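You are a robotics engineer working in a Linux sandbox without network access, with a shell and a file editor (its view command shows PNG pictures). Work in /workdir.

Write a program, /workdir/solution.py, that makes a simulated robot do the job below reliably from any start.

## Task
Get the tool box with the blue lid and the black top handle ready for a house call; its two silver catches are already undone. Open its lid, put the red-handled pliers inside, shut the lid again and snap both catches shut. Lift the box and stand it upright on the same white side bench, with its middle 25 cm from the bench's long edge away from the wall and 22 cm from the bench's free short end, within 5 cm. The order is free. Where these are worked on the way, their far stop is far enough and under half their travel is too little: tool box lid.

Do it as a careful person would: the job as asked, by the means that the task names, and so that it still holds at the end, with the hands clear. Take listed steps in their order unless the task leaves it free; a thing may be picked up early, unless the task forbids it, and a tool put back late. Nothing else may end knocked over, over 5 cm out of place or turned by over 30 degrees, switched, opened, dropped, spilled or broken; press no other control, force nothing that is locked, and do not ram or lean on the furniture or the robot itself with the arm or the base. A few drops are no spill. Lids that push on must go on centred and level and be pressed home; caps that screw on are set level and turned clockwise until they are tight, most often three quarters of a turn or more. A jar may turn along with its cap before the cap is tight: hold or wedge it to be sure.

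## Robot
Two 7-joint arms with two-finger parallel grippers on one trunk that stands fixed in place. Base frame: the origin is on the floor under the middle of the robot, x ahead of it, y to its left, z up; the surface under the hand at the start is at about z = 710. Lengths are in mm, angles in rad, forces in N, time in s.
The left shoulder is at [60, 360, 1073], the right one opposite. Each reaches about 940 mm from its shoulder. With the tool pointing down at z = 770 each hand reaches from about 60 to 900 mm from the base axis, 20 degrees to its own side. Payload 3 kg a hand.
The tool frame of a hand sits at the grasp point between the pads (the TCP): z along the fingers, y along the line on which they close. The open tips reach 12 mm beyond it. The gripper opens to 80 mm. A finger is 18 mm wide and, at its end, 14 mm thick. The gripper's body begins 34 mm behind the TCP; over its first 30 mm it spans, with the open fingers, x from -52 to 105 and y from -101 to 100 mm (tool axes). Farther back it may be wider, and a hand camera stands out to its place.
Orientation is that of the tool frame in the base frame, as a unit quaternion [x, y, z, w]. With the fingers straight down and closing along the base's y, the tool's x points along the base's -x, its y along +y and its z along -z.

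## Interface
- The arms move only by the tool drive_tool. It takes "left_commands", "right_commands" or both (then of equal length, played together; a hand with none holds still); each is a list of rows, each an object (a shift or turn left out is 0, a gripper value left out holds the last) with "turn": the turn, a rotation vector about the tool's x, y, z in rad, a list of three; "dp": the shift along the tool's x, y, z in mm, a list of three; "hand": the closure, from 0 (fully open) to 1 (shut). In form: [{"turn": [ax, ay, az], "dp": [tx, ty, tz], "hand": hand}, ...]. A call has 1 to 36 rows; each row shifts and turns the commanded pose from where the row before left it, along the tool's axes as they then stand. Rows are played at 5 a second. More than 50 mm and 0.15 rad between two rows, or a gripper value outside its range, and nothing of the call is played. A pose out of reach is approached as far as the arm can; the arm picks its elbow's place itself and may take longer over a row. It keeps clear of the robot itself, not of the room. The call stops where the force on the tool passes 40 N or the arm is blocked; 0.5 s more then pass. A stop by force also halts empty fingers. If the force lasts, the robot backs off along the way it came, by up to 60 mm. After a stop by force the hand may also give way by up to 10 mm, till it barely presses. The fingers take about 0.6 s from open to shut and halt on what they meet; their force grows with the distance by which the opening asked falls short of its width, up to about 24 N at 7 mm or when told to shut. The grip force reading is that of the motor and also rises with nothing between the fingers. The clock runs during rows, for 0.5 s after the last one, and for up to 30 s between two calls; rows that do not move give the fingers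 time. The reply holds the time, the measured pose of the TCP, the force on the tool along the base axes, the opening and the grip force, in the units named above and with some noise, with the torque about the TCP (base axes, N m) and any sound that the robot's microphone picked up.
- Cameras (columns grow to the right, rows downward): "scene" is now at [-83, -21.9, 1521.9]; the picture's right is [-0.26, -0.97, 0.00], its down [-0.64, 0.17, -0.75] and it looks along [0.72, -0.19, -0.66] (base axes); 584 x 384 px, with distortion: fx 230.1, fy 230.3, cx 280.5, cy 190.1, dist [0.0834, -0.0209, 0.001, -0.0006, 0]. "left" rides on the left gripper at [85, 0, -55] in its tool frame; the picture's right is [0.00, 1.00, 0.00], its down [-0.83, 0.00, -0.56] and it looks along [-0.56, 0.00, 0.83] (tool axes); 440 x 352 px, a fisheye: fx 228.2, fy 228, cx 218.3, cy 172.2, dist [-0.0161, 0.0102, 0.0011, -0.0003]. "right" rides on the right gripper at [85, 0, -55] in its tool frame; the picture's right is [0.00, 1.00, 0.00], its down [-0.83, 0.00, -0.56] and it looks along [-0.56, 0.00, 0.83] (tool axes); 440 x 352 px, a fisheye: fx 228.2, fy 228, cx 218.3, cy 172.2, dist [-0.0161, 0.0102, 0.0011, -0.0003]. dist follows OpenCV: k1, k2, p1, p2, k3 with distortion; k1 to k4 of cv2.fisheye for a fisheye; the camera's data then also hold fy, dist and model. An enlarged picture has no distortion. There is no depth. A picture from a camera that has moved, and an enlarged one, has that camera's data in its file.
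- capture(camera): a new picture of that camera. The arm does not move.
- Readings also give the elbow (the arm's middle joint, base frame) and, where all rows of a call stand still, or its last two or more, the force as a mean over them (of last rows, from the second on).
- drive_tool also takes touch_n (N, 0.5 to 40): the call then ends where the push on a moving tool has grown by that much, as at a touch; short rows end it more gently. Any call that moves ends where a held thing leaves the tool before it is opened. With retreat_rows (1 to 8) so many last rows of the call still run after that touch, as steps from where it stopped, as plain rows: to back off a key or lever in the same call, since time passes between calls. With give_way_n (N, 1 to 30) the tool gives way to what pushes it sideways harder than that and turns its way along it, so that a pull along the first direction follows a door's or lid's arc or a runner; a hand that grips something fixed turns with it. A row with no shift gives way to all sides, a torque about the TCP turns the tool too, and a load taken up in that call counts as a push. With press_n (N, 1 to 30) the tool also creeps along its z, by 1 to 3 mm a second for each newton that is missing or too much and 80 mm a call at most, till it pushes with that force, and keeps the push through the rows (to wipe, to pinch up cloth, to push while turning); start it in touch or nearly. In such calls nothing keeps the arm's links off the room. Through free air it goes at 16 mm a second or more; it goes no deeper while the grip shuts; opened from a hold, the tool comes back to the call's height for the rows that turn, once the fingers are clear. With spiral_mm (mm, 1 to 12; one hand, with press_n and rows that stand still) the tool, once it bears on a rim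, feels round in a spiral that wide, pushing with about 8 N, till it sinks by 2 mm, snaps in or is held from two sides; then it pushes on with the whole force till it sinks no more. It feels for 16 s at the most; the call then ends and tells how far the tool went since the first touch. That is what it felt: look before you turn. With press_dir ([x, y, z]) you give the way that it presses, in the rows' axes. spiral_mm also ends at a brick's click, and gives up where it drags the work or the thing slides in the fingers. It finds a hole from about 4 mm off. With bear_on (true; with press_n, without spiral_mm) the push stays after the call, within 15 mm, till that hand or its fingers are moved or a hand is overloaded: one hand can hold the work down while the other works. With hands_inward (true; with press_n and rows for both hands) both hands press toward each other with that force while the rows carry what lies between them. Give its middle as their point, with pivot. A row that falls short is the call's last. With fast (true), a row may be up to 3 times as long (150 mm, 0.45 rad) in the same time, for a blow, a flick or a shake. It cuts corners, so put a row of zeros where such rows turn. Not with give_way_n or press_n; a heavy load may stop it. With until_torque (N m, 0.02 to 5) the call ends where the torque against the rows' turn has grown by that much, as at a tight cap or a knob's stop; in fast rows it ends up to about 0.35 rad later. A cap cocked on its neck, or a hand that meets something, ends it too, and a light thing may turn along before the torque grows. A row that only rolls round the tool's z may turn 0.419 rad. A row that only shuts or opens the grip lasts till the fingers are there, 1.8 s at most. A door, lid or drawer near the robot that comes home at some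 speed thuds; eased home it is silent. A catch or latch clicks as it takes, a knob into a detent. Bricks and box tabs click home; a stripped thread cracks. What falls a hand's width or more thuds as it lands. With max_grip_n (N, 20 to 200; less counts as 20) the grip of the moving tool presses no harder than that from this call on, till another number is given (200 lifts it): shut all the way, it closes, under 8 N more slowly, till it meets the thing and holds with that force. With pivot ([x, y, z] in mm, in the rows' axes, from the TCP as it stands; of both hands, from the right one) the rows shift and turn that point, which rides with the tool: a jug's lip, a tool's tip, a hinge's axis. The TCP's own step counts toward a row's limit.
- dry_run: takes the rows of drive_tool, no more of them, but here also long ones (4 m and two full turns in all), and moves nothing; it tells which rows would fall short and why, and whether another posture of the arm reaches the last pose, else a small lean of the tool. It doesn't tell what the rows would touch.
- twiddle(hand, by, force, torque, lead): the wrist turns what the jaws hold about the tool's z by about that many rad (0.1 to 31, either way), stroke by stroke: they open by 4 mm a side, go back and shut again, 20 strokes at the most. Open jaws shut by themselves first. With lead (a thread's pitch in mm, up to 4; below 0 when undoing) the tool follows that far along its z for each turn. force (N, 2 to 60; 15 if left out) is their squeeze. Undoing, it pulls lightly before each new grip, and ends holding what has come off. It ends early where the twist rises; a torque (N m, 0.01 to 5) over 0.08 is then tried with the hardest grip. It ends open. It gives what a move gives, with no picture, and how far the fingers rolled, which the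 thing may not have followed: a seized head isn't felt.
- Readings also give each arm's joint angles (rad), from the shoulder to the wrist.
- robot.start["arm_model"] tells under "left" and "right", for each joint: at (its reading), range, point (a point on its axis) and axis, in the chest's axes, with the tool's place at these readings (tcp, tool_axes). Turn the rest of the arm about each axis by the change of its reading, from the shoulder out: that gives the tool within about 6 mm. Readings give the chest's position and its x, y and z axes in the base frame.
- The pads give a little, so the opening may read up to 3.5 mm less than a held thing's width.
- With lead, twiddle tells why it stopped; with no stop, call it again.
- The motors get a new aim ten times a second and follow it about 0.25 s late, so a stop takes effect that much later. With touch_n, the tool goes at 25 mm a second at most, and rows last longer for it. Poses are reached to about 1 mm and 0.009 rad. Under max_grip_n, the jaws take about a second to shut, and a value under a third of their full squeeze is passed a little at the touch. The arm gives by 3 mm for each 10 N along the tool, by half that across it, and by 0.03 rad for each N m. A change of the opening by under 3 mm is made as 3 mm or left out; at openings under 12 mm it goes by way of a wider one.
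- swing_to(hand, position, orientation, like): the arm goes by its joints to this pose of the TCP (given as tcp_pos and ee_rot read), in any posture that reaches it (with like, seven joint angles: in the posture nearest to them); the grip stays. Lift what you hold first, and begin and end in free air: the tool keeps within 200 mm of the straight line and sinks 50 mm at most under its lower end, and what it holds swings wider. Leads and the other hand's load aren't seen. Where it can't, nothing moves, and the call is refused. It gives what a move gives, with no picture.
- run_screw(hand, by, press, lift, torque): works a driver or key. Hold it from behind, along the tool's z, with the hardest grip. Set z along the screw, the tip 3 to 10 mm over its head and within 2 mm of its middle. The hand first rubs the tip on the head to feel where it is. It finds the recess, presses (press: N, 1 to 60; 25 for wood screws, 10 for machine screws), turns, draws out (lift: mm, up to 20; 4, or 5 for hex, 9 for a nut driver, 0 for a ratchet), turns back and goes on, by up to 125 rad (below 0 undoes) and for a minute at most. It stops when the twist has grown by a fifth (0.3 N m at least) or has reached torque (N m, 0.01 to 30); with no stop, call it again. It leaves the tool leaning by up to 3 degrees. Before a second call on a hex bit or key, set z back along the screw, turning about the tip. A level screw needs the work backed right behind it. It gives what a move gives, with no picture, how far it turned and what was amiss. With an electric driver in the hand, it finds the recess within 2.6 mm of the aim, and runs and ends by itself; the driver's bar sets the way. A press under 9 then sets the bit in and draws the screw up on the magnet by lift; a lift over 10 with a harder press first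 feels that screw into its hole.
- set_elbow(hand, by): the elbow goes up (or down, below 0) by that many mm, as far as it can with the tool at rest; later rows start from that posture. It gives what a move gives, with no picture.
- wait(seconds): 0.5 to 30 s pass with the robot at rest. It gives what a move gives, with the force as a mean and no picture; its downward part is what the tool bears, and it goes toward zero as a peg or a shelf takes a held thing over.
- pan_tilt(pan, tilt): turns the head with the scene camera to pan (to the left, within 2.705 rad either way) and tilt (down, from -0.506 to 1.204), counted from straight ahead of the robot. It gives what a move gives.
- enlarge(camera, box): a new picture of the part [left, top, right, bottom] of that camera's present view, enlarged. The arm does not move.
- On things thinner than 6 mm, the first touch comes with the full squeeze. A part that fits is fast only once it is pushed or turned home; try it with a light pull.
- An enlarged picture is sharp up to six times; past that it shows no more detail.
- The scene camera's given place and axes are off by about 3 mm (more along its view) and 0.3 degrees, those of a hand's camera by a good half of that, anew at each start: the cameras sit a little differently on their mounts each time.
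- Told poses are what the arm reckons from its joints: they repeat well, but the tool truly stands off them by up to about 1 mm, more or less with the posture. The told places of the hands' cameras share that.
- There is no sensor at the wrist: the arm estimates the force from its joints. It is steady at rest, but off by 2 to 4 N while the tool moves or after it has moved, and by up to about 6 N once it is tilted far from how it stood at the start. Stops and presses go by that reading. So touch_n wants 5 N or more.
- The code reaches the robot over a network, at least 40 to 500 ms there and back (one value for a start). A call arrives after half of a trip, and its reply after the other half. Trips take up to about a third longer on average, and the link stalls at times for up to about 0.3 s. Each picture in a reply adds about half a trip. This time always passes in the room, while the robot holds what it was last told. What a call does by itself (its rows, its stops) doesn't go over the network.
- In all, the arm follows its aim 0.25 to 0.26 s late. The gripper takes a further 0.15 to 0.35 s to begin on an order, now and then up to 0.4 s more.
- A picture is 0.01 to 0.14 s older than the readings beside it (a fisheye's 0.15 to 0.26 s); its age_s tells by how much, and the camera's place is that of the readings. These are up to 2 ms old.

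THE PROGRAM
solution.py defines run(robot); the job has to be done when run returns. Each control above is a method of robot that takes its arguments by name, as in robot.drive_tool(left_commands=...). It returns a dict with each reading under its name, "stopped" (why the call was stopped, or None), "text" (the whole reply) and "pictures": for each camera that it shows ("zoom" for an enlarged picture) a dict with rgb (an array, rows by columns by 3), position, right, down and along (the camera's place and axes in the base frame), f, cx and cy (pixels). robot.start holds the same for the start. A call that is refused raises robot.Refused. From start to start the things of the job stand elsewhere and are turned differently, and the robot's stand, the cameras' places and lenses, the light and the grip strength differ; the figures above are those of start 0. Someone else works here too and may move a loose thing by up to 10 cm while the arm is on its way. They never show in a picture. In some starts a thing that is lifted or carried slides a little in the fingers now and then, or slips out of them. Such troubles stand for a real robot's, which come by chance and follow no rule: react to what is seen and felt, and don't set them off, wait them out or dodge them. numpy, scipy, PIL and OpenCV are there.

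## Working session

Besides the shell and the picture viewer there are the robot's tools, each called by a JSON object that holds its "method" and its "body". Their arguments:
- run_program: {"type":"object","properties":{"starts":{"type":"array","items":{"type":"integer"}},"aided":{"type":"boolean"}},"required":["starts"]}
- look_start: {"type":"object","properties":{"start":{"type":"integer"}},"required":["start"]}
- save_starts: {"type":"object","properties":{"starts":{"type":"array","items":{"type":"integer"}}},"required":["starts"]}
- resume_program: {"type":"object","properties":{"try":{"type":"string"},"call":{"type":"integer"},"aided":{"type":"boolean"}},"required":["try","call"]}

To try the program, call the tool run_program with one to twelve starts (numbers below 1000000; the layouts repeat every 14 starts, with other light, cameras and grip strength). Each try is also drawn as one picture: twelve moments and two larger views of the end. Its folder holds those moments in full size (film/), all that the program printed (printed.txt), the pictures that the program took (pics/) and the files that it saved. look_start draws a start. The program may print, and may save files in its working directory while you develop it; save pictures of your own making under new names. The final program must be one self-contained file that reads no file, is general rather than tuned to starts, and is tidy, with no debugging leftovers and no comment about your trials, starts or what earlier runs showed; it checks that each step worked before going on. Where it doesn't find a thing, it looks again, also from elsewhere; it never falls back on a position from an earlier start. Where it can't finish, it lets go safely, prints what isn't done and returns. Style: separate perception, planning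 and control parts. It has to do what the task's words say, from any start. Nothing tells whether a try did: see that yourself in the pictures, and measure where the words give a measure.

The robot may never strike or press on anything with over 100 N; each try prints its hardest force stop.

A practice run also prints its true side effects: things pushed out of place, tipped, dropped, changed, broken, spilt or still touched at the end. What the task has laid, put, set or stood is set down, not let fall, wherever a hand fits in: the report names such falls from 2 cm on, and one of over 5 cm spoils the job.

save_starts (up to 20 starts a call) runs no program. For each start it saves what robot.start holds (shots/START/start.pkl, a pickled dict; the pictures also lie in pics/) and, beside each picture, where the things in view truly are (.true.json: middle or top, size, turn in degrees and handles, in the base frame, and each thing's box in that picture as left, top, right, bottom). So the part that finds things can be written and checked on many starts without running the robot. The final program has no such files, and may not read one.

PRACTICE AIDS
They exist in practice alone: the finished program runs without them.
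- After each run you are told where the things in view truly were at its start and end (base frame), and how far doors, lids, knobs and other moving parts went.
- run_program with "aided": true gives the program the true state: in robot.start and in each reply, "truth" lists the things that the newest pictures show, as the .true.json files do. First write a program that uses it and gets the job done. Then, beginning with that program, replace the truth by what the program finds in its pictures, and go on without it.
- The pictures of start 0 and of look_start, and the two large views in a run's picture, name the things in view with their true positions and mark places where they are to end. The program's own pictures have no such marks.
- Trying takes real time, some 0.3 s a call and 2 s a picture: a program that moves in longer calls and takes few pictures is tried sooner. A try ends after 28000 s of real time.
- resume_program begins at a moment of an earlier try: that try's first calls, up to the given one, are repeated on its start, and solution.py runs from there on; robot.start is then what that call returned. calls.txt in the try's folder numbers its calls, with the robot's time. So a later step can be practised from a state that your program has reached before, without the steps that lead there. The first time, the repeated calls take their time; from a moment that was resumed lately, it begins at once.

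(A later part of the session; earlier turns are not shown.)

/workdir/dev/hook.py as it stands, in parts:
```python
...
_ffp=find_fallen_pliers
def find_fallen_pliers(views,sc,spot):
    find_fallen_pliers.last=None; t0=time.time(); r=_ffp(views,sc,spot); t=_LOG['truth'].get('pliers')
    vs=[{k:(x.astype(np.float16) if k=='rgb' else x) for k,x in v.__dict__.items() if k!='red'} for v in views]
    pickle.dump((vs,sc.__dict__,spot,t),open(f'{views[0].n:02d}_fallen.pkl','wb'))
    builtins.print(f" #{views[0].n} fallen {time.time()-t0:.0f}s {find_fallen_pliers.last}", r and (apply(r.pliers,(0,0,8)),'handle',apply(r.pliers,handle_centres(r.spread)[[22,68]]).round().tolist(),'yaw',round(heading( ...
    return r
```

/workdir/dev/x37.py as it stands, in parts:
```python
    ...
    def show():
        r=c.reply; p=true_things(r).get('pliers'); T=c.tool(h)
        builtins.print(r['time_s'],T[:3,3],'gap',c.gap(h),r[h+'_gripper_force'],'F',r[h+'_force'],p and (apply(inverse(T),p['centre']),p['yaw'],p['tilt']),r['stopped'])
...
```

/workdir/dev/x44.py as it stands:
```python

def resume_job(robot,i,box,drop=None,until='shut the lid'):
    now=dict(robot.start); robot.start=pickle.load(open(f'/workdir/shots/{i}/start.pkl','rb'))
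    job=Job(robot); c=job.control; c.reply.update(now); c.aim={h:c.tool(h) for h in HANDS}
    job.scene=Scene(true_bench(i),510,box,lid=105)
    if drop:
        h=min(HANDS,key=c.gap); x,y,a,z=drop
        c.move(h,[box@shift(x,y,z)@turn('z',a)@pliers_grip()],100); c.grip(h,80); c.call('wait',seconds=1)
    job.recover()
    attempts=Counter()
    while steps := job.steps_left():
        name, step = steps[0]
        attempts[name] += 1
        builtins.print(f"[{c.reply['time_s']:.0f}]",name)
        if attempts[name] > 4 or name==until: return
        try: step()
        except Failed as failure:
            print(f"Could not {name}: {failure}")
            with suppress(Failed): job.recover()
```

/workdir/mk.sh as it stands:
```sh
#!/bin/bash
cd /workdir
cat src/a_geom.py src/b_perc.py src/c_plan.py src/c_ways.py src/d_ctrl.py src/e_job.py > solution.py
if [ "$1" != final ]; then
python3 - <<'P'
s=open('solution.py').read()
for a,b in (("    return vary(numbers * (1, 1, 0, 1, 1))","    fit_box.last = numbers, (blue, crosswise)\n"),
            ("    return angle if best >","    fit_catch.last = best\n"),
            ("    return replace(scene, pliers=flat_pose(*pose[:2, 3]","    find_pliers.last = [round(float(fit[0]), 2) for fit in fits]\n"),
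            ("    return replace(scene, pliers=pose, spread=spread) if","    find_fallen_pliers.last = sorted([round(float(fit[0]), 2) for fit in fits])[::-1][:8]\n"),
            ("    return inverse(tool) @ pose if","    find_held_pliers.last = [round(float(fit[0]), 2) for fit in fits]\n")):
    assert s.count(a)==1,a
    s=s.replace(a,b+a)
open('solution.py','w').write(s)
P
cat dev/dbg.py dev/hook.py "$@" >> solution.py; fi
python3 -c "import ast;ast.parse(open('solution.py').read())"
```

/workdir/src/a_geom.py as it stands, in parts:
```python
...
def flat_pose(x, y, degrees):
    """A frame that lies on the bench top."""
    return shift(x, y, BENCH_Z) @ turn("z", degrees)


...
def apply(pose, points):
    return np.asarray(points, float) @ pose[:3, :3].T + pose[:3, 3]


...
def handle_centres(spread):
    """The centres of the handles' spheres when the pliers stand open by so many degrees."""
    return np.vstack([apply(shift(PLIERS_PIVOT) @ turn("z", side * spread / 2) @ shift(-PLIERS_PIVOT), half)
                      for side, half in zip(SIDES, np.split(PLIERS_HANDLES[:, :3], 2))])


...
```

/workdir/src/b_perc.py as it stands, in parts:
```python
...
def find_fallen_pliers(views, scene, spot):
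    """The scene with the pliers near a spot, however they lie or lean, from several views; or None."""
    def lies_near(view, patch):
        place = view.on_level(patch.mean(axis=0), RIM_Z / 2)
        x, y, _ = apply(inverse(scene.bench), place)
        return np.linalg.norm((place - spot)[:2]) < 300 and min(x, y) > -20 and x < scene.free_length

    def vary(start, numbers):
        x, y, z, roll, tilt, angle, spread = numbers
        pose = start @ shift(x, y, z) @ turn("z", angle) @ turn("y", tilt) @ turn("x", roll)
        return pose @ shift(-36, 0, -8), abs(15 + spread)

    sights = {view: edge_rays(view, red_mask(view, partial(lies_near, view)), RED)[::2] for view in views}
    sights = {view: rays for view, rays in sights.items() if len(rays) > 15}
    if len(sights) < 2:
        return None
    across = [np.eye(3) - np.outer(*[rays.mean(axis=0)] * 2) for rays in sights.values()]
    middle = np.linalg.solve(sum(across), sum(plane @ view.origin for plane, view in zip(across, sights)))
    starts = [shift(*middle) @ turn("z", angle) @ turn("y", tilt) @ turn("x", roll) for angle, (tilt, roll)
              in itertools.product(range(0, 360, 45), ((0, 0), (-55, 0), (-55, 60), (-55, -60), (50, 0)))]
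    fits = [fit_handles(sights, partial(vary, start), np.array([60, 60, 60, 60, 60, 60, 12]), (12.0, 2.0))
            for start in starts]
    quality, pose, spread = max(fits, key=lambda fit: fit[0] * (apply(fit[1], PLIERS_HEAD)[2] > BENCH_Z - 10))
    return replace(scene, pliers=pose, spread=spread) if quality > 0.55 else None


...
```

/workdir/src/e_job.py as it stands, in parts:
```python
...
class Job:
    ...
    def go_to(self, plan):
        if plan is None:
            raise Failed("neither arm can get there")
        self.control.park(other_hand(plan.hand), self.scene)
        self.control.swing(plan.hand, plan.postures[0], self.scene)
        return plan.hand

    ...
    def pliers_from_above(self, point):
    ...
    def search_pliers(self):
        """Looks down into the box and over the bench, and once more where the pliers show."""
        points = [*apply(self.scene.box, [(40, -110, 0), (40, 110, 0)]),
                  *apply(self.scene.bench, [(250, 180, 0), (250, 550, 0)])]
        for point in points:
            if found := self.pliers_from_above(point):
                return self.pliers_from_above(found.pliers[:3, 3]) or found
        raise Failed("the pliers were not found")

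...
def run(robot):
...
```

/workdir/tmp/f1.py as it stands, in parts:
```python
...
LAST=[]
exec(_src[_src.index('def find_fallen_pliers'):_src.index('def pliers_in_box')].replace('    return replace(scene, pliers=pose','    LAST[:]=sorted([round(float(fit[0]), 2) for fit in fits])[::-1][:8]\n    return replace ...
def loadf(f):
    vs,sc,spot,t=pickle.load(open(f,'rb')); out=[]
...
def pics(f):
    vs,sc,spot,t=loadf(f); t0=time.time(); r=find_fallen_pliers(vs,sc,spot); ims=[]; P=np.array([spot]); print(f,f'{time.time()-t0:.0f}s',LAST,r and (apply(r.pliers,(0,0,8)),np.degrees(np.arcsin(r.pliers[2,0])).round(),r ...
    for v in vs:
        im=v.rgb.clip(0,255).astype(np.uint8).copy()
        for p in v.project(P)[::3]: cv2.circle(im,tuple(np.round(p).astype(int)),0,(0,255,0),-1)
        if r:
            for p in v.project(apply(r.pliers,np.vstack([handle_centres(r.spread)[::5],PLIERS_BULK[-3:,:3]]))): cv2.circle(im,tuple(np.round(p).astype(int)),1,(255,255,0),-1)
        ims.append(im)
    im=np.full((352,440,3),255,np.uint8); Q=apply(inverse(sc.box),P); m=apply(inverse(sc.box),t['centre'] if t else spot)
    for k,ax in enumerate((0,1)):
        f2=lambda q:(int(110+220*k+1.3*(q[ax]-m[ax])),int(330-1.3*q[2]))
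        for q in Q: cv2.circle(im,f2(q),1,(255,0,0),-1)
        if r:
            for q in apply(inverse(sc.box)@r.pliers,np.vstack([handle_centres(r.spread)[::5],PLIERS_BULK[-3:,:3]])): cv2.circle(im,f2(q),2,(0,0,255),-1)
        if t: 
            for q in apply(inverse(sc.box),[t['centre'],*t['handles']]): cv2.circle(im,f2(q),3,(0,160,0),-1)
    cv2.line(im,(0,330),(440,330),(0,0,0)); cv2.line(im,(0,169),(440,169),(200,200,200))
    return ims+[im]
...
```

```bash
cd /workdir; cat runs/061_start300/printed.txt | cut -c1-330 | head -70; ls runs/061_start300 | head -80
```

```text
[142] find the pliers
 #14 fallen 1s (array([620.6, -58.2, 779.1]), 'handle', [[639.0, -25.0, 800.0], [600.0, -65.0, 817.0]], 'yaw', 95, 'tilt', 65, 'spread', 14, 'top', 868) true [[604.0, -69.0, 791.0], [[594.0, -51.0, 826.0]], -38.0, 60, [711.0, 870.0]]
 #17 fallen 1s None true [[604.0, -69.0, 791.0], [[594.0, -51.0, 826.0]], -38.0, 60, [711.0, 870.0]]
Could not find the pliers: the jaws missed their hold
[220] find the pliers
 #33 fallen 1s (array([623.5, -55.5, 777. ]), 'handle', [[604.0, -66.0, 815.0], [643.0, -22.0, 797.0]], 'yaw', 90, 'tilt', 69, 'spread', 16, 'top', 867) true [[607.0, -65.0, 791.0], [[598.0, -46.0, 826.0]], -44.0, 60, [712.0, 870.0]]
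 #36 fallen 1s None true [[607.0, -65.0, 791.0], [[598.0, -46.0, 826.0]], -44.0, 60, [712.0, 870.0]]
Could not find the pliers: the jaws missed their hold
[299] find the pliers
 #52 fallen 1s (array([622.8, -54. , 775.7]), 'handle', [[644.0, -21.0, 796.0], [606.0, -64.0, 815.0]], 'yaw', 80, 'tilt', 69, 'spread', 14, 'top', 867) true [[607.0, -65.0, 791.0], [[598.0, -46.0, 826.0]], -44.0, 60, [712.0, 870.0]]
 #55 fallen 1s None true [[607.0, -65.0, 791.0], [[598.0, -46.0, 826.0]], -44.0, 60, [712.0, 870.0]]
Could not find the pliers: the jaws missed their hold
[376] find the pliers
 #71 fallen 1s None true [[603.0, -68.0, 791.0], [[593.0, -49.0, 827.0]], -41.0, 60, [712.0, 871.0]]
 #74 fallen 1s None true [[603.0, -68.0, 791.0], [[593.0, -49.0, 827.0]], -41.0, 60, [712.0, 871.0]]
 #77 fallen 1s None true [[603.0, -68.0, 791.0], [[593.0, -49.0, 827.0]], -41.0, 60, [712.0, 871.0]]
 #80 fallen 1s (array([636. , -46.9, 777.5]), 'handle', [[637.0, -18.0, 802.0], [642.0, -30.0, 811.0]], 'yaw', 81, 'tilt', 51, 'spread', -17, 'top', 850) true [[603.0, -68.0, 791.0], [[593.0, -49.0, 827.0]], -41.0, 60, [712.0, 871.0]]
 #83 fallen 1s None true [[603.0, -68.0, 791.0], [[593.0, -49.0, 827.0]], -41.0, 60, [712.0, 871.0]]
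Could not find the pliers: the fingers met something on the way to their hold
[534] find the pliers
02_box.pkl
04_pliers.pkl
06_pliers.pkl
08_pliers.pkl
10_pliers.pkl
11_pliers.pkl
13_pliers.pkl
14_fallen.pkl
17_fallen.pkl
21_box.pkl
23_pliers.pkl
25_pliers.pkl
27_pliers.pkl
29_pliers.pkl
30_pliers.pkl
32_pliers.pkl
33_fallen.pkl
36_fallen.pkl
40_box.pkl
42_pliers.pkl
44_pliers.pkl
46_pliers.pkl
48_pliers.pkl
49_pliers.pkl
51_pliers.pkl
52_fallen.pkl
55_fallen.pkl
59_box.pkl
61_pliers.pkl
63_pliers.pkl
65_pliers.pkl
67_pliers.pkl
68_pliers.pkl
70_pliers.pkl
71_fallen.pkl
74_fallen.pkl
77_fallen.pkl
80_fallen.pkl
83_fallen.pkl
87_box.pkl
calls.txt
film
film.png
log.txt
pics
printed.txt
solution.py
```

```bash
cd /workdir; python3 - <<'P'
import re
p='src/b_perc.py'; s=open(p).read()
s=s.replace('''    """The scene with the pliers near a spot, however they lie or lean, from several views; or None."""''','''    """How well, from 0 to 1, several views show pliers near a spot, however they lean; and the scene with them."""''')
s=s.replace('''    if len(sights) < 2:
        return None
''','''    if len(sights) < 2:
        return 0.0, scene
''')
s=s.replace('''    return replace(scene, pliers=pose, spread=spread) if quality > 0.55 else None
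''','''    return quality, replace(scene, pliers=pose, spread=spread)
''')
open(p,'w').write(s)
p='src/e_job.py'; s=open(p).read()
s=s.replace('''        if plan is None:
            return None
        hand, views''','''        if plan is None:
            return 0.0, self.scene
        hand, views''')
s=s.replace('''        """Looks down into the box and over the bench, and once more where the pliers show."""''','''        """Looks down into the box and over the bench, and then straight at what may be the pliers."""''')
s=s.replace('''            if found := self.pliers_from_above(point):
                return self.pliers_from_above(found.pliers[:3, 3]) or found
''','''            for aimed in (False, True, True):
                quality, found = self.pliers_from_above(point)
                if aimed and quality > 0.65:
                    return found
                if quality < 0.3:
                    break
                point = apply(found.pliers, handle_centres(found.spread)).mean(axis=0)
''')
open(p,'w').write(s)
p='mk.sh'; s=open(p).read()
s=s.replace('"    return replace(scene, pliers=pose, spread=spread) if"','"    return quality, replace(scene, pliers=pose"')
open(p,'w').write(s)
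p='dev/hook.py'; s=open(p).read()
s=s.replace("r=_ffp(views,sc,spot); t=","q,r=_ffp(views,sc,spot); R=q,r; r=r if q else None; t=")
s=s.replace("""'tilt','foot_top_z')])
    return r""","""'tilt','foot_top_z')])
    return R""")
s=s.replace("{find_fallen_pliers.last}\"","q {q:.2f} {find_fallen_pliers.last}\"")
open(p,'w').write(s)
p='tmp/f1.py'; s=open(p).read()
s=s.replace(".replace('    return replace(scene, pliers=pose','    LAST[:]=sorted([round(float(fit[0]), 2) for fit in fits])[::-1][:8]\\n    return replace(scene, pliers=pose')",".replace('    return quality, replace(scene, pliers=pose','    LAST[:]=sorted([round(float(fit[0]), 2) for fit in fits])[::-1][:8]\\n    return quality, replace(scene, pliers=pose')")
s=s.replace("r=find_fallen_pliers(vs,sc,spot);","q,r=find_fallen_pliers(vs,sc,spot); r=r if q else None;")
open(p,'w').write(s)
P
./mk.sh dev/x44.py dev/x45.py; grep -n "LAST" tmp/f1.py | cut -c1-200; tail -12 dev/hook.py | cut -c1-200
```

```text
2:LAST=[]
3:exec(_src[_src.index('def find_fallen_pliers'):_src.index('def pliers_in_box')].replace('    return quality, replace(scene, pliers=pose','    LAST[:]=sorted([round(float(fit[0]), 2) for fit in fits]
10:    vs,sc,spot,t=loadf(f); t0=time.time(); q,r=find_fallen_pliers(vs,sc,spot); r=r if q else None; ims=[]; P=np.array([spot]); print(f,f'{time.time()-t0:.0f}s',LAST,r and (apply(r.pliers,(0,0,8)),n

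_pib=pliers_in_box
def pliers_in_box(v,sc):
    r=_pib(v,sc); _save('inbox',v,sc); print(f" #{v.n} in box {r}",_LOG['truth'].get('pliers')); return r

_ffp=find_fallen_pliers
def find_fallen_pliers(views,sc,spot):
    find_fallen_pliers.last=None; t0=time.time(); q,r=_ffp(views,sc,spot); R=q,r; r=r if q else None; t=_LOG['truth'].get('pliers')
    vs=[{k:(x.astype(np.float16) if k=='rgb' else x) for k,x in v.__dict__.items() if k!='red'} for v in views]
    pickle.dump((vs,sc.__dict__,spot,t),open(f'{views[0].n:02d}_fallen.pkl','wb'))
    builtins.print(f" #{views[0].n} fallen {time.time()-t0:.0f}s q {q:.2f} {find_fallen_pliers.last}", r and (apply(r.pliers,(0,0,8)),'handle',apply(r.pliers,handle_centres(r.spread)[[22,68]]).round()
    return R
```

{"method": "resume_program", "body": {"try": "055_start300", "call": 68, "aided": true}}

```text
start 300: the program ran to its end; ended at 374 s after 114 calls; force stops 0; side effects: none; picture: runs/062_start300/film.png
truly, at the start (base frame, mm): tool box lid middle [751.0, -14.0, 874.0], turned to -0.0 degrees (shut 0.0, open 105.0); pliers middle [403.0, -176.0, 718.0], turned -36.0 degrees; tool box middle [751.0, -14.0, 771.0], turned -134.0 degrees; left tool box catch middle [737.0, 155.0, 796.0], turned to 90.0 degrees (shut 0.0, open 90.0); right tool box catch middle [581.0, -6.0, 796.0], turned to 90.0 degrees (shut 0.0, open 90.0); white side bench top [601.0, -35.0, 710.0], turned -135.0 degrees
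truly, at the end (base frame, mm): tool box lid middle [744.0, -13.0, 874.0], turned to -0.0 degrees (shut 0.0, open 105.0); pliers middle [745.0, -31.0, 722.0], turned -45.0 degrees; tool box middle [744.0, -13.0, 771.0], turned -133.0 degrees; left tool box catch middle [728.0, 156.0, 796.0], turned to 90.0 degrees (shut 0.0, open 90.0); right tool box catch middle [575.0, -7.0, 796.0], turned to 90.0 degrees (shut 0.0, open 90.0); white side bench top [601.0, -35.0, 710.0], turned -135.0 degrees
truly, parts that move: tool box lid turns from 0 (shut) to 105 (open) degrees: -0 at the start, -0 to 105 on the way, -0 at the end; left tool box catch turns from 0 (shut) to 90 (open) degrees: 90 at the start, 90 to 90 on the way, 90 at the end; right tool box catch turns from 0 (shut) to 90 (open) degrees: 90 at the start, 90 to 90 on the way, 90 at the end
[142] find the pliers
 #14 fallen 3s q 0.74 [0.74, 0.74, 0.74, 0.74, 0.74, 0.74, 0.74, 0.74] (array([618.4, -55.7, 790.3]), 'handle', [[585.0, -67.0, 821.0], [640.0, -18.0, 809.0]], 'yaw', 115, 'tilt', 59, 'spread', 25, 'top', 869) true [[604.0, -69.0, 791.0], [[594.0, -51.0, 826.0]], -38.0, 60, [711.0, 870.0]]
 #17 fallen 4s q 0.82 [0.82, 0.82, 0.82, 0.82, 0.82, 0.82, 0.82, 0.82] (array([618.6, -56.4, 790.1]), 'handle', [[640.0, -19.0, 809.0], [584.0, -68.0, 820.0]], 'yaw', 116, 'tilt', 59, 'spread', 26, 'top', 868) true [[604.0, -69.0, 791.0], [[594.0, -51.0, 826.0]], -38.0, 60, [711.0, 870.0]]
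[241] find the pliers
[243] put the pliers in
[331] shut the lid
[373] snap the left catch
```

View /workdir/runs/062_start300/film.png

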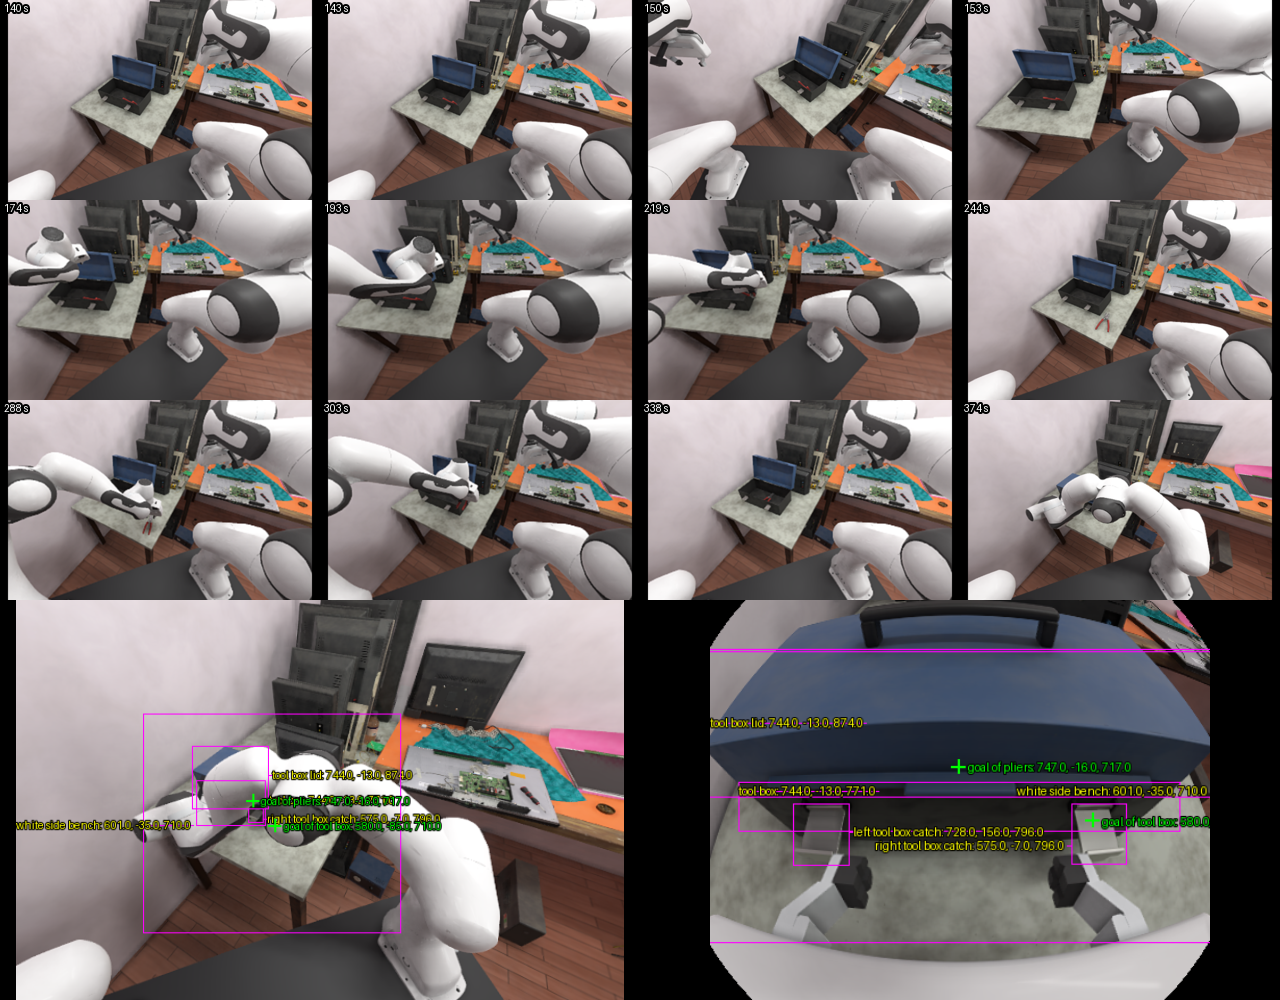

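```bash
cd /workdir; cut -c1-220 runs/062_start300/log.txt
```

```text
 #2 scene box [1.0, 0.99] dz -3.8 lid 104.9 prior 0.9,20.7,0.5deg fit -10.7,4.9,-0.2deg true lid 105.0
 #4 scene pliers [0.27, 0.26] none None
 #6 scene pliers [0.26, 0.28] none None
 #8 scene pliers [0.25, 0.24] none None
 #10 left pliers [0.17, 0.17] none None
 #11 left pliers [0.12, 0.14] none None
 #13 right pliers [0.33, 0.43] none None
[158] plan left 0.4 [34, 0]
[176] plan left 0.4 [34, 0]
[195] plan left 0.5 []
  gap 13.2 gf 27.8
  [222] drive_tool ['stopped in row 12 (left hand): the force on the tool changed by as much as was asked; the commanded pose now l'] {'l': 13.2, 'r': 79.8}
 #21 scene pliers [0.97, 0.35] -3.3,-1.4,-12.2deg at [137.9 267.4] 14 spread 24
[243] plan left 0.8 [25, 0, 180]
 #22 left pliers [0.92, 0.3] 0.0,-9.6,-12.2deg at [144.5 261.4] 14 spread 24
  gap 48.6 gf 27.6
 #23 left pliers [0.93, 0.51] 2.8,-0.6,0.1deg at [150.7 299.7] 14 spread 0
[272] plan left 2.0 [0, 0, 260]
 #24 left pliers [0.91, 0.51] 4.1,-1.0,0.7deg at [152.  299.7] 14 spread -0
  gap 53.1 gf 28.3
 #25 held [0.8, 0.8, 0.42] (array([0.2, 0.4, 0.2]), array([-0. ,  1.5, -0.8])) true tilt 0
 #26 held [0.78, 0.78, 0.7] (array([-2.1, -0.4,  1.2]), array([-0. ,  2. , -0.7])) true tilt 1
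  [324] drive_tool ['stopped in row 7 (left hand): the force on the tool changed by as much as was asked; the commanded pose now li'] {'l': 53.1, 'r': 79.8}
 #27 in box -2.03257328990228 {'name': 'pliers', 'centre': [745.0, -28.0, 722.0], 'size': [173.0, 40.0, 16.0], 'yaw': -45.0, 'tilt': 1, 'foot_top_z': [713.0, 731.0], 'handles': [[722.0, 6.0, 722.0]]}
[331] plan right 0.8 [(25, 30), 180, 150]
 #28 right box [1.0, 1.0] dz -0.9 lid 104.4 prior -11.0,5.6,-0.4deg fit -1.7,2.5,0.1deg true lid 105.0
  gap 69.9 gf 28.2
 #29 right box [0.98, 0.95] dz 0.8 lid 0.0 prior 1.1,-0.4,0.1deg fit 0.3,0.6,0.1deg true lid -0.0
```

```bash
cd /workdir; cat > tmp/case.sh <<'E'
#!/bin/bash
cd /workdir
echo "def run(robot): resume_job(robot,310,flat_pose(698,103,-135),drop=($1),until='${2:-shut the lid}')" > dev/x46.py
./mk.sh dev/x44.py dev/x46.py
E
chmod +x tmp/case.sh; tmp/case.sh "110,0,0,150"; sed -n 38,46p runs/055_start310/calls.txt | cut -c1-150
```

```text
38 79.3 s capture
39 85.5 s drive_tool
40 86.6 s wait
41 86.7 s capture
42 87.6 s drive_tool
43 95.5 s drive_tool
44 97.1 s drive_tool
45 100.2 s drive_tool
46 101.8 s drive_tool
```

{"method": "resume_program", "body": {"try": "055_start310", "call": 42, "aided": true}}

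```text
start 310: the program ran to its end; ended at 1157 s after 662 calls; force stops 0; side effects: pliers was dropped, not set down; pliers was let fall 7 cm into its place; picture: runs/063_start310/film.png
truly, at the start (base frame, mm): tool box lid middle [699.0, 102.0, 874.0], turned to -0.0 degrees (shut 0.0, open 105.0); pliers middle [390.0, -222.0, 718.0], turned 75.0 degrees; tool box middle [698.0, 102.0, 771.0], turned -45.0 degrees; left tool box catch middle [529.0, 92.0, 796.0], turned to 90.0 degrees (shut 0.0, open 90.0); right tool box catch middle [687.0, -67.0, 796.0], turned to 90.0 degrees (shut 0.0, open 90.0); white side bench top [566.0, -71.0, 710.0], turned -135.0 degrees
truly, at the end (base frame, mm): tool box lid middle [821.0, 224.0, 926.0], turned to 105.0 degrees (shut 0.0, open 105.0); pliers middle [660.0, -16.0, 792.0], turned -15.0 degrees; tool box middle [698.0, 103.0, 771.0], turned -45.0 degrees; left tool box catch middle [529.0, 93.0, 796.0], turned to 90.0 degrees (shut 0.0, open 90.0); right tool box catch middle [687.0, -66.0, 796.0], turned to 90.0 degrees (shut 0.0, open 90.0); white side bench top [566.0, -71.0, 710.0], turned -135.0 degrees
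truly, parts that move: tool box lid turns from 0 (shut) to 105 (open) degrees: -0 at the start, -0 to 105 on the way, 105 at the end; left tool box catch turns from 0 (shut) to 90 (open) degrees: 90 at the start, 90 to 90 on the way, 90 at the end; right tool box catch turns from 0 (shut) to 90 (open) degrees: 90 at the start, 90 to 90 on the way, 90 at the end
 'tilt', -66, 'spread', 5, 'top', 898) true [[660.0, -16.0, 792.0], [[637.0, -5.0, 760.0]], -15.0, 73, [706.0, 878.0]]
 #169 fallen 3s q 0.43 [0.49, 0.49, 0.43, 0.4, 0.4, 0.37, 0.37, 0.37] (array([608.4,  -3.8, 759.4]), 'handle', [[630.0, -22.0, 788.0], [644.0, 12.0, 771.0]], 'yaw', -2, 'tilt', 36, 'spread', 0, 'top', 823) true [[660.0, -16.0, 792.0], [[637.0, -5.0, 760.0]], -15.0, 73, [706.0, 878.0]]
 #172 fallen 3s q 0.46 [0.53, 0.52, 0.51, 0.51, 0.46, 0.45, 0.42, 0.41] (array([657.1,  -7.2, 778.8]), 'handle', [[630.0, 18.0, 761.0], [642.0, -22.0, 744.0]], 'yaw', 167, 'tilt', -51, 'spread', 4, 'top', 849) true [[660.0, -16.0, 792.0], [[637.0, -5.0, 760.0]], -15.0, 73, [706.0, 878.0]]
 #175 fallen 4s q 0.66 [0.66, 0.66, 0.66, 0.64, 0.64, 0.52, 0.51, 0.5] (array([651.4, -10.2, 795.1]), 'handle', [[625.0, 9.0, 772.0], [646.0, -22.0, 757.0]], 'yaw', 166, 'tilt', -61, 'spread', 0, 'top', 873) true [[660.0, -16.0, 792.0], [[637.0, -5.0, 760.0]], -15.0, 73, [706.0, 878.0]]
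 #178 fallen 3s q 0.44 [0.52, 0.5, 0.49, 0.44, 0.43, 0.42, 0.42, 0.41] (array([655.7,  -5.9, 782. ]), 'handle', [[628.0, 20.0, 764.0], [642.0, -22.0, 746.0]], 'yaw', 168, 'tilt', -51, 'spread', 5, 'top', 853) true [[660.0, -16.0, 792.0], [[637.0, -5.0, 760.0]], -15.0, 73, [706.0, 878.0]]
 #181 fallen 3s q 0.49 [0.52, 0.5, 0.5, 0.49, 0.43, 0.42, 0.4, 0.4] (array([657.6,  -7.5, 778.6]), 'handle', [[631.0, 17.0, 760.0], [644.0, -22.0, 743.0]], 'yaw', 166, 'tilt', -52, 'spread', 3, 'top', 850) true [[660.0, -16.0, 792.0], [[637.0, -5.0, 760.0]], -15.0, 73, [706.0, 878.0]]
 #184 fallen 2s q 0.62 [0.62, 0.52, 0.49, 0.46, 0.46, 0.45, 0.45, 0.43] (array([646.7,   0.3, 852.4]), 'handle', [[626.0, 15.0, 821.0], [655.0, -15.0, 816.0]], 'yaw', -179, 'tilt', -80, 'spread', 1, 'top', 939) true [[660.0, -16.0, 792.0], [[637.0, -5.0, 760.0]], -15.0, 73, [706.0, 878.0]]
 #187 fallen 3s q 0.42 [0.5, 0.49, 0.43, 0.42, 0.41, 0.41, 0.39, 0.37] (array([622.4,   2. , 760.3]), 'handle', [[619.0, 8.0, 804.0], [661.0, -18.0, 766.0]], 'yaw', -23, 'tilt', 53, 'spread', 16, 'top', 852) true [[660.0, -16.0, 792.0], [[637.0, -5.0, 760.0]], -15.0, 73, [706.0, 878.0]]
 #190 fallen 3s q 0.42 [0.51, 0.5, 0.48, 0.42, 0.4, 0.39, 0.38, 0.38] (array([622.5,   1.8, 762.6]), 'handle', [[618.0, 7.0, 806.0], [662.0, -18.0, 769.0]], 'yaw', -24, 'tilt', 53, 'spread', 16, 'top', 855) true [[660.0, -16.0, 792.0], [[637.0, -5.0, 760.0]], -15.0, 73, [706.0, 878.0]]
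Could not find the pliers: the pliers were not found
[1157] find the pliers
```

```bash
cd /workdir; cut -c1-260 runs/063_start310/printed.txt | head -24; ls runs/063_start310/*fallen* | head -14; python3 tmp/f1.py $(ls runs/063_start310/*fallen* | sort -V | head -5)
```

```text
[106] find the pliers
 #13 fallen 3s q 0.52 [0.52, 0.48, 0.46, 0.46, 0.46, 0.43, 0.41, 0.4] (array([617.7,  10.5, 769.3]), 'handle', [[654.0, -15.0, 772.0], [619.0, 21.0, 813.0]], 'yaw', -23, 'tilt', 49, 'spread', 18, 'top', 860) true [[660.0, -16.0, 792.0], [[637.0, -5.0, 760.0]],
 #16 fallen 3s q 0.50 [0.51, 0.51, 0.5, 0.5, 0.45, 0.44, 0.43, 0.4] (array([657.8,  -8. , 781.3]), 'handle', [[626.0, 10.0, 764.0], [641.0, -24.0, 748.0]], 'yaw', 177, 'tilt', -46, 'spread', 0, 'top', 847) true [[660.0, -16.0, 792.0], [[637.0, -5.0, 760.0]], -
 #19 fallen 4s q 0.63 [0.63, 0.52, 0.49, 0.49, 0.42, 0.42, 0.41, 0.41] (array([657.6,  -7.4, 784.1]), 'handle', [[634.0, 14.0, 759.0], [647.0, -22.0, 748.0]], 'yaw', 168, 'tilt', -60, 'spread', 0, 'top', 862) true [[660.0, -16.0, 792.0], [[637.0, -5.0, 760.0]]
 #22 fallen 3s q 0.63 [0.63, 0.45, 0.42, 0.41, 0.41, 0.35, 0.34, 0.33] (array([651.9,  -8.5, 815.8]), 'handle', [[622.0, 9.0, 793.0], [654.0, -22.0, 776.0]], 'yaw', 170, 'tilt', -66, 'spread', 5, 'top', 897) true [[660.0, -16.0, 792.0], [[637.0, -5.0, 760.0]],
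 #25 fallen 4s q 0.49 [0.49, 0.49, 0.44, 0.41, 0.4, 0.39, 0.39, 0.38] (array([658.1,  -7.4, 780.8]), 'handle', [[631.0, 17.0, 762.0], [645.0, -22.0, 745.0]], 'yaw', 166, 'tilt', -53, 'spread', 4, 'top', 853) true [[660.0, -16.0, 792.0], [[637.0, -5.0, 760.0]],
 #28 fallen 4s q 0.41 [0.51, 0.51, 0.46, 0.46, 0.41, 0.41, 0.4, 0.39] (array([623.1,   1.6, 761.6]), 'handle', [[618.0, 7.0, 806.0], [662.0, -19.0, 767.0]], 'yaw', -23, 'tilt', 53, 'spread', 17, 'top', 854) true [[660.0, -16.0, 792.0], [[637.0, -5.0, 760.0]], 
 #31 fallen 4s q 0.66 [0.66, 0.65, 0.65, 0.65, 0.52, 0.51, 0.5, 0.5] (array([651.2, -10.1, 795.9]), 'handle', [[625.0, 10.0, 773.0], [644.0, -22.0, 758.0]], 'yaw', 167, 'tilt', -61, 'spread', 0, 'top', 874) true [[660.0, -16.0, 792.0], [[637.0, -5.0, 760.0]], 
 #34 fallen 3s q 0.43 [0.53, 0.48, 0.47, 0.46, 0.43, 0.42, 0.42, 0.41] (array([656.4,  -7. , 777.9]), 'handle', [[629.0, 19.0, 761.0], [642.0, -22.0, 742.0]], 'yaw', 166, 'tilt', -51, 'spread', 4, 'top', 848) true [[660.0, -16.0, 792.0], [[637.0, -5.0, 760.0]]
 #37 fallen 3s q 0.44 [0.5, 0.46, 0.46, 0.44, 0.43, 0.43, 0.41, 0.41] (array([658.9,  -7.7, 776.8]), 'handle', [[630.0, 18.0, 761.0], [644.0, -22.0, 741.0]], 'yaw', 165, 'tilt', -49, 'spread', 4, 'top', 846) true [[660.0, -16.0, 792.0], [[637.0, -5.0, 760.0]],
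 #40 fallen 2s q 0.61 [0.61, 0.58, 0.53, 0.53, 0.5, 0.46, 0.46, 0.41] (array([651.7,  -5.4, 824.7]), 'handle', [[627.0, 13.0, 799.0], [650.0, -18.0, 786.0]], 'yaw', 167, 'tilt', -67, 'spread', 0, 'top', 906) true [[660.0, -16.0, 792.0], [[637.0, -5.0, 760.0]],
 #43 fallen 4s q 0.47 [0.5, 0.5, 0.47, 0.43, 0.43, 0.42, 0.42, 0.4] (array([658.2,  -7.7, 776.8]), 'handle', [[630.0, 17.0, 759.0], [646.0, -21.0, 740.0]], 'yaw', 165, 'tilt', -52, 'spread', 4, 'top', 848) true [[660.0, -16.0, 792.0], [[637.0, -5.0, 760.0]], -
 #46 fallen 4s q 0.41 [0.49, 0.49, 0.41, 0.41, 0.4, 0.39, 0.39, 0.37] (array([610.4,  -4.5, 759.6]), 'handle', [[629.0, -21.0, 791.0], [644.0, 12.0, 775.0]], 'yaw', -1, 'tilt', 42, 'spread', 0, 'top', 830) true [[660.0, -16.0, 792.0], [[637.0, -5.0, 760.0]], -
Could not find the pliers: the pliers were not found
[371] find the pliers
 #61 fallen 3s q 0.45 [0.55, 0.53, 0.45, 0.45, 0.45, 0.45, 0.42, 0.42] (array([652.8, -14. , 769.9]), 'handle', [[640.0, 4.0, 806.0], [618.0, 8.0, 758.0]], 'yaw', 140, 'tilt', 22, 'spread', 9, 'top', 835) true [[660.0, -16.0, 792.0], [[637.0, -5.0, 760.0]], -1
 #64 fallen 4s q 0.48 [0.52, 0.5, 0.49, 0.49, 0.48, 0.47, 0.45, 0.43] (array([660.4,  -8.8, 778.7]), 'handle', [[632.0, 16.0, 762.0], [646.0, -22.0, 742.0]], 'yaw', 164, 'tilt', -50, 'spread', 3, 'top', 848) true [[660.0, -16.0, 792.0], [[637.0, -5.0, 760.0]],
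 #67 fallen 3s q 0.43 [0.5, 0.49, 0.44, 0.43, 0.4, 0.4, 0.39, 0.38] (array([620.9,   2.8, 759.3]), 'handle', [[618.0, 8.0, 802.0], [659.0, -16.0, 768.0]], 'yaw', -22, 'tilt', 54, 'spread', 13, 'top', 851) true [[660.0, -16.0, 792.0], [[637.0, -5.0, 760.0]], -1
 #70 fallen 2s q 0.51 [0.51, 0.42, 0.39, 0.36, 0.36, 0.34, 0.32, 0.32] (array([664.2,  -8.6, 773.8]), 'handle', [[630.0, 9.0, 786.0], [647.0, -20.0, 808.0]], 'yaw', 174, 'tilt', 42, 'spread', 0, 'top', 847) true [[660.0, -16.0, 792.0], [[637.0, -5.0, 760.0]], 
 #73 fallen 3s q 0.43 [0.52, 0.43, 0.42, 0.41, 0.41, 0.4, 0.4, 0.4] (array([623.1,   1.5, 761.2]), 'handle', [[618.0, 7.0, 806.0], [663.0, -19.0, 766.0]], 'yaw', -24, 'tilt', 52, 'spread', 18, 'top', 854) true [[660.0, -16.0, 792.0], [[637.0, -5.0, 760.0]], -1
 #76 fallen 3s q 0.48 [0.51, 0.5, 0.5, 0.48, 0.48, 0.41, 0.4, 0.38] (array([658.3,  -7.1, 780.2]), 'handle', [[631.0, 18.0, 763.0], [645.0, -22.0, 744.0]], 'yaw', 166, 'tilt', -52, 'spread', 4, 'top', 851) true [[660.0, -16.0, 792.0], [[637.0, -5.0, 760.0]], -
 #79 fallen 4s q 0.66 [0.66, 0.66, 0.66, 0.66, 0.62, 0.52, 0.51, 0.5] (array([650.8, -10.6, 798.6]), 'handle', [[628.0, 10.0, 773.0], [649.0, -22.0, 760.0]], 'yaw', 159, 'tilt', -68, 'spread', 0, 'top', 881) true [[660.0, -16.0, 792.0], [[637.0, -5.0, 760.0]],
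 #82 fallen 3s q 0.45 [0.51, 0.5, 0.45, 0.44, 0.41, 0.4, 0.4, 0.38] (array([657.7,  -7. , 778.2]), 'handle', [[630.0, 18.0, 761.0], [644.0, -22.0, 742.0]], 'yaw', 166, 'tilt', -51, 'spread', 4, 'top', 849) true [[660.0, -16.0, 792.0], [[637.0, -5.0, 760.0]], -
 #85 fallen 3s q 0.46 [0.52, 0.5, 0.49, 0.46, 0.41, 0.41, 0.39, 0.37] (array([657.1,  -7.1, 779.6]), 'handle', [[630.0, 18.0, 762.0], [642.0, -22.0, 744.0]], 'yaw', 167, 'tilt', -50, 'spread', 4, 'top', 849) true [[660.0, -16.0, 792.0], [[637.0, -5.0, 760.0]],
runs/063_start310/109_fallen.pkl
runs/063_start310/112_fallen.pkl
runs/063_start310/115_fallen.pkl
runs/063_start310/118_fallen.pkl
runs/063_start310/121_fallen.pkl
runs/063_start310/124_fallen.pkl
runs/063_start310/127_fallen.pkl
runs/063_start310/130_fallen.pkl
runs/063_start310/133_fallen.pkl
runs/063_start310/136_fallen.pkl
runs/063_start310/139_fallen.pkl
runs/063_start310/13_fallen.pkl
runs/063_start310/142_fallen.pkl
runs/063_start310/157_fallen.pkl
runs/063_start310/13_fallen.pkl 3s [0.52, 0.48, 0.46, 0.46, 0.46, 0.43, 0.41, 0.4] (array([617.7,  10.5, 769.3]), np.float64(49.0), 18, 860) ([660.0, -16.0, 792.0], 73, [706.0, 878.0])
runs/063_start310/16_fallen.pkl 3s [0.51, 0.51, 0.5, 0.5, 0.45, 0.44, 0.43, 0.4] (array([657.8,  -8. , 781.3]), np.float64(-46.0), 0, 847) ([660.0, -16.0, 792.0], 73, [706.0, 878.0])
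runs/063_start310/19_fallen.pkl 3s [0.63, 0.5, 0.49, 0.46, 0.42, 0.42, 0.42, 0.41] (array([657.6,  -7.4, 784. ]), np.float64(-60.0), 0, 862) ([660.0, -16.0, 792.0], 73, [706.0, 878.0])
runs/063_start310/22_fallen.pkl 2s [0.63, 0.45, 0.42, 0.41, 0.41, 0.35, 0.34, 0.33] (array([651.9,  -8.5, 815.8]), np.float64(-66.0), 5, 897) ([660.0, -16.0, 792.0], 73, [706.0, 878.0])
runs/063_start310/25_fallen.pkl 3s [0.49, 0.48, 0.46, 0.43, 0.41, 0.4, 0.39, 0.39] (array([658.1,  -7.5, 780.8]), np.float64(-54.0), 4, 853) ([660.0, -16.0, 792.0], 73, [706.0, 878.0])
```

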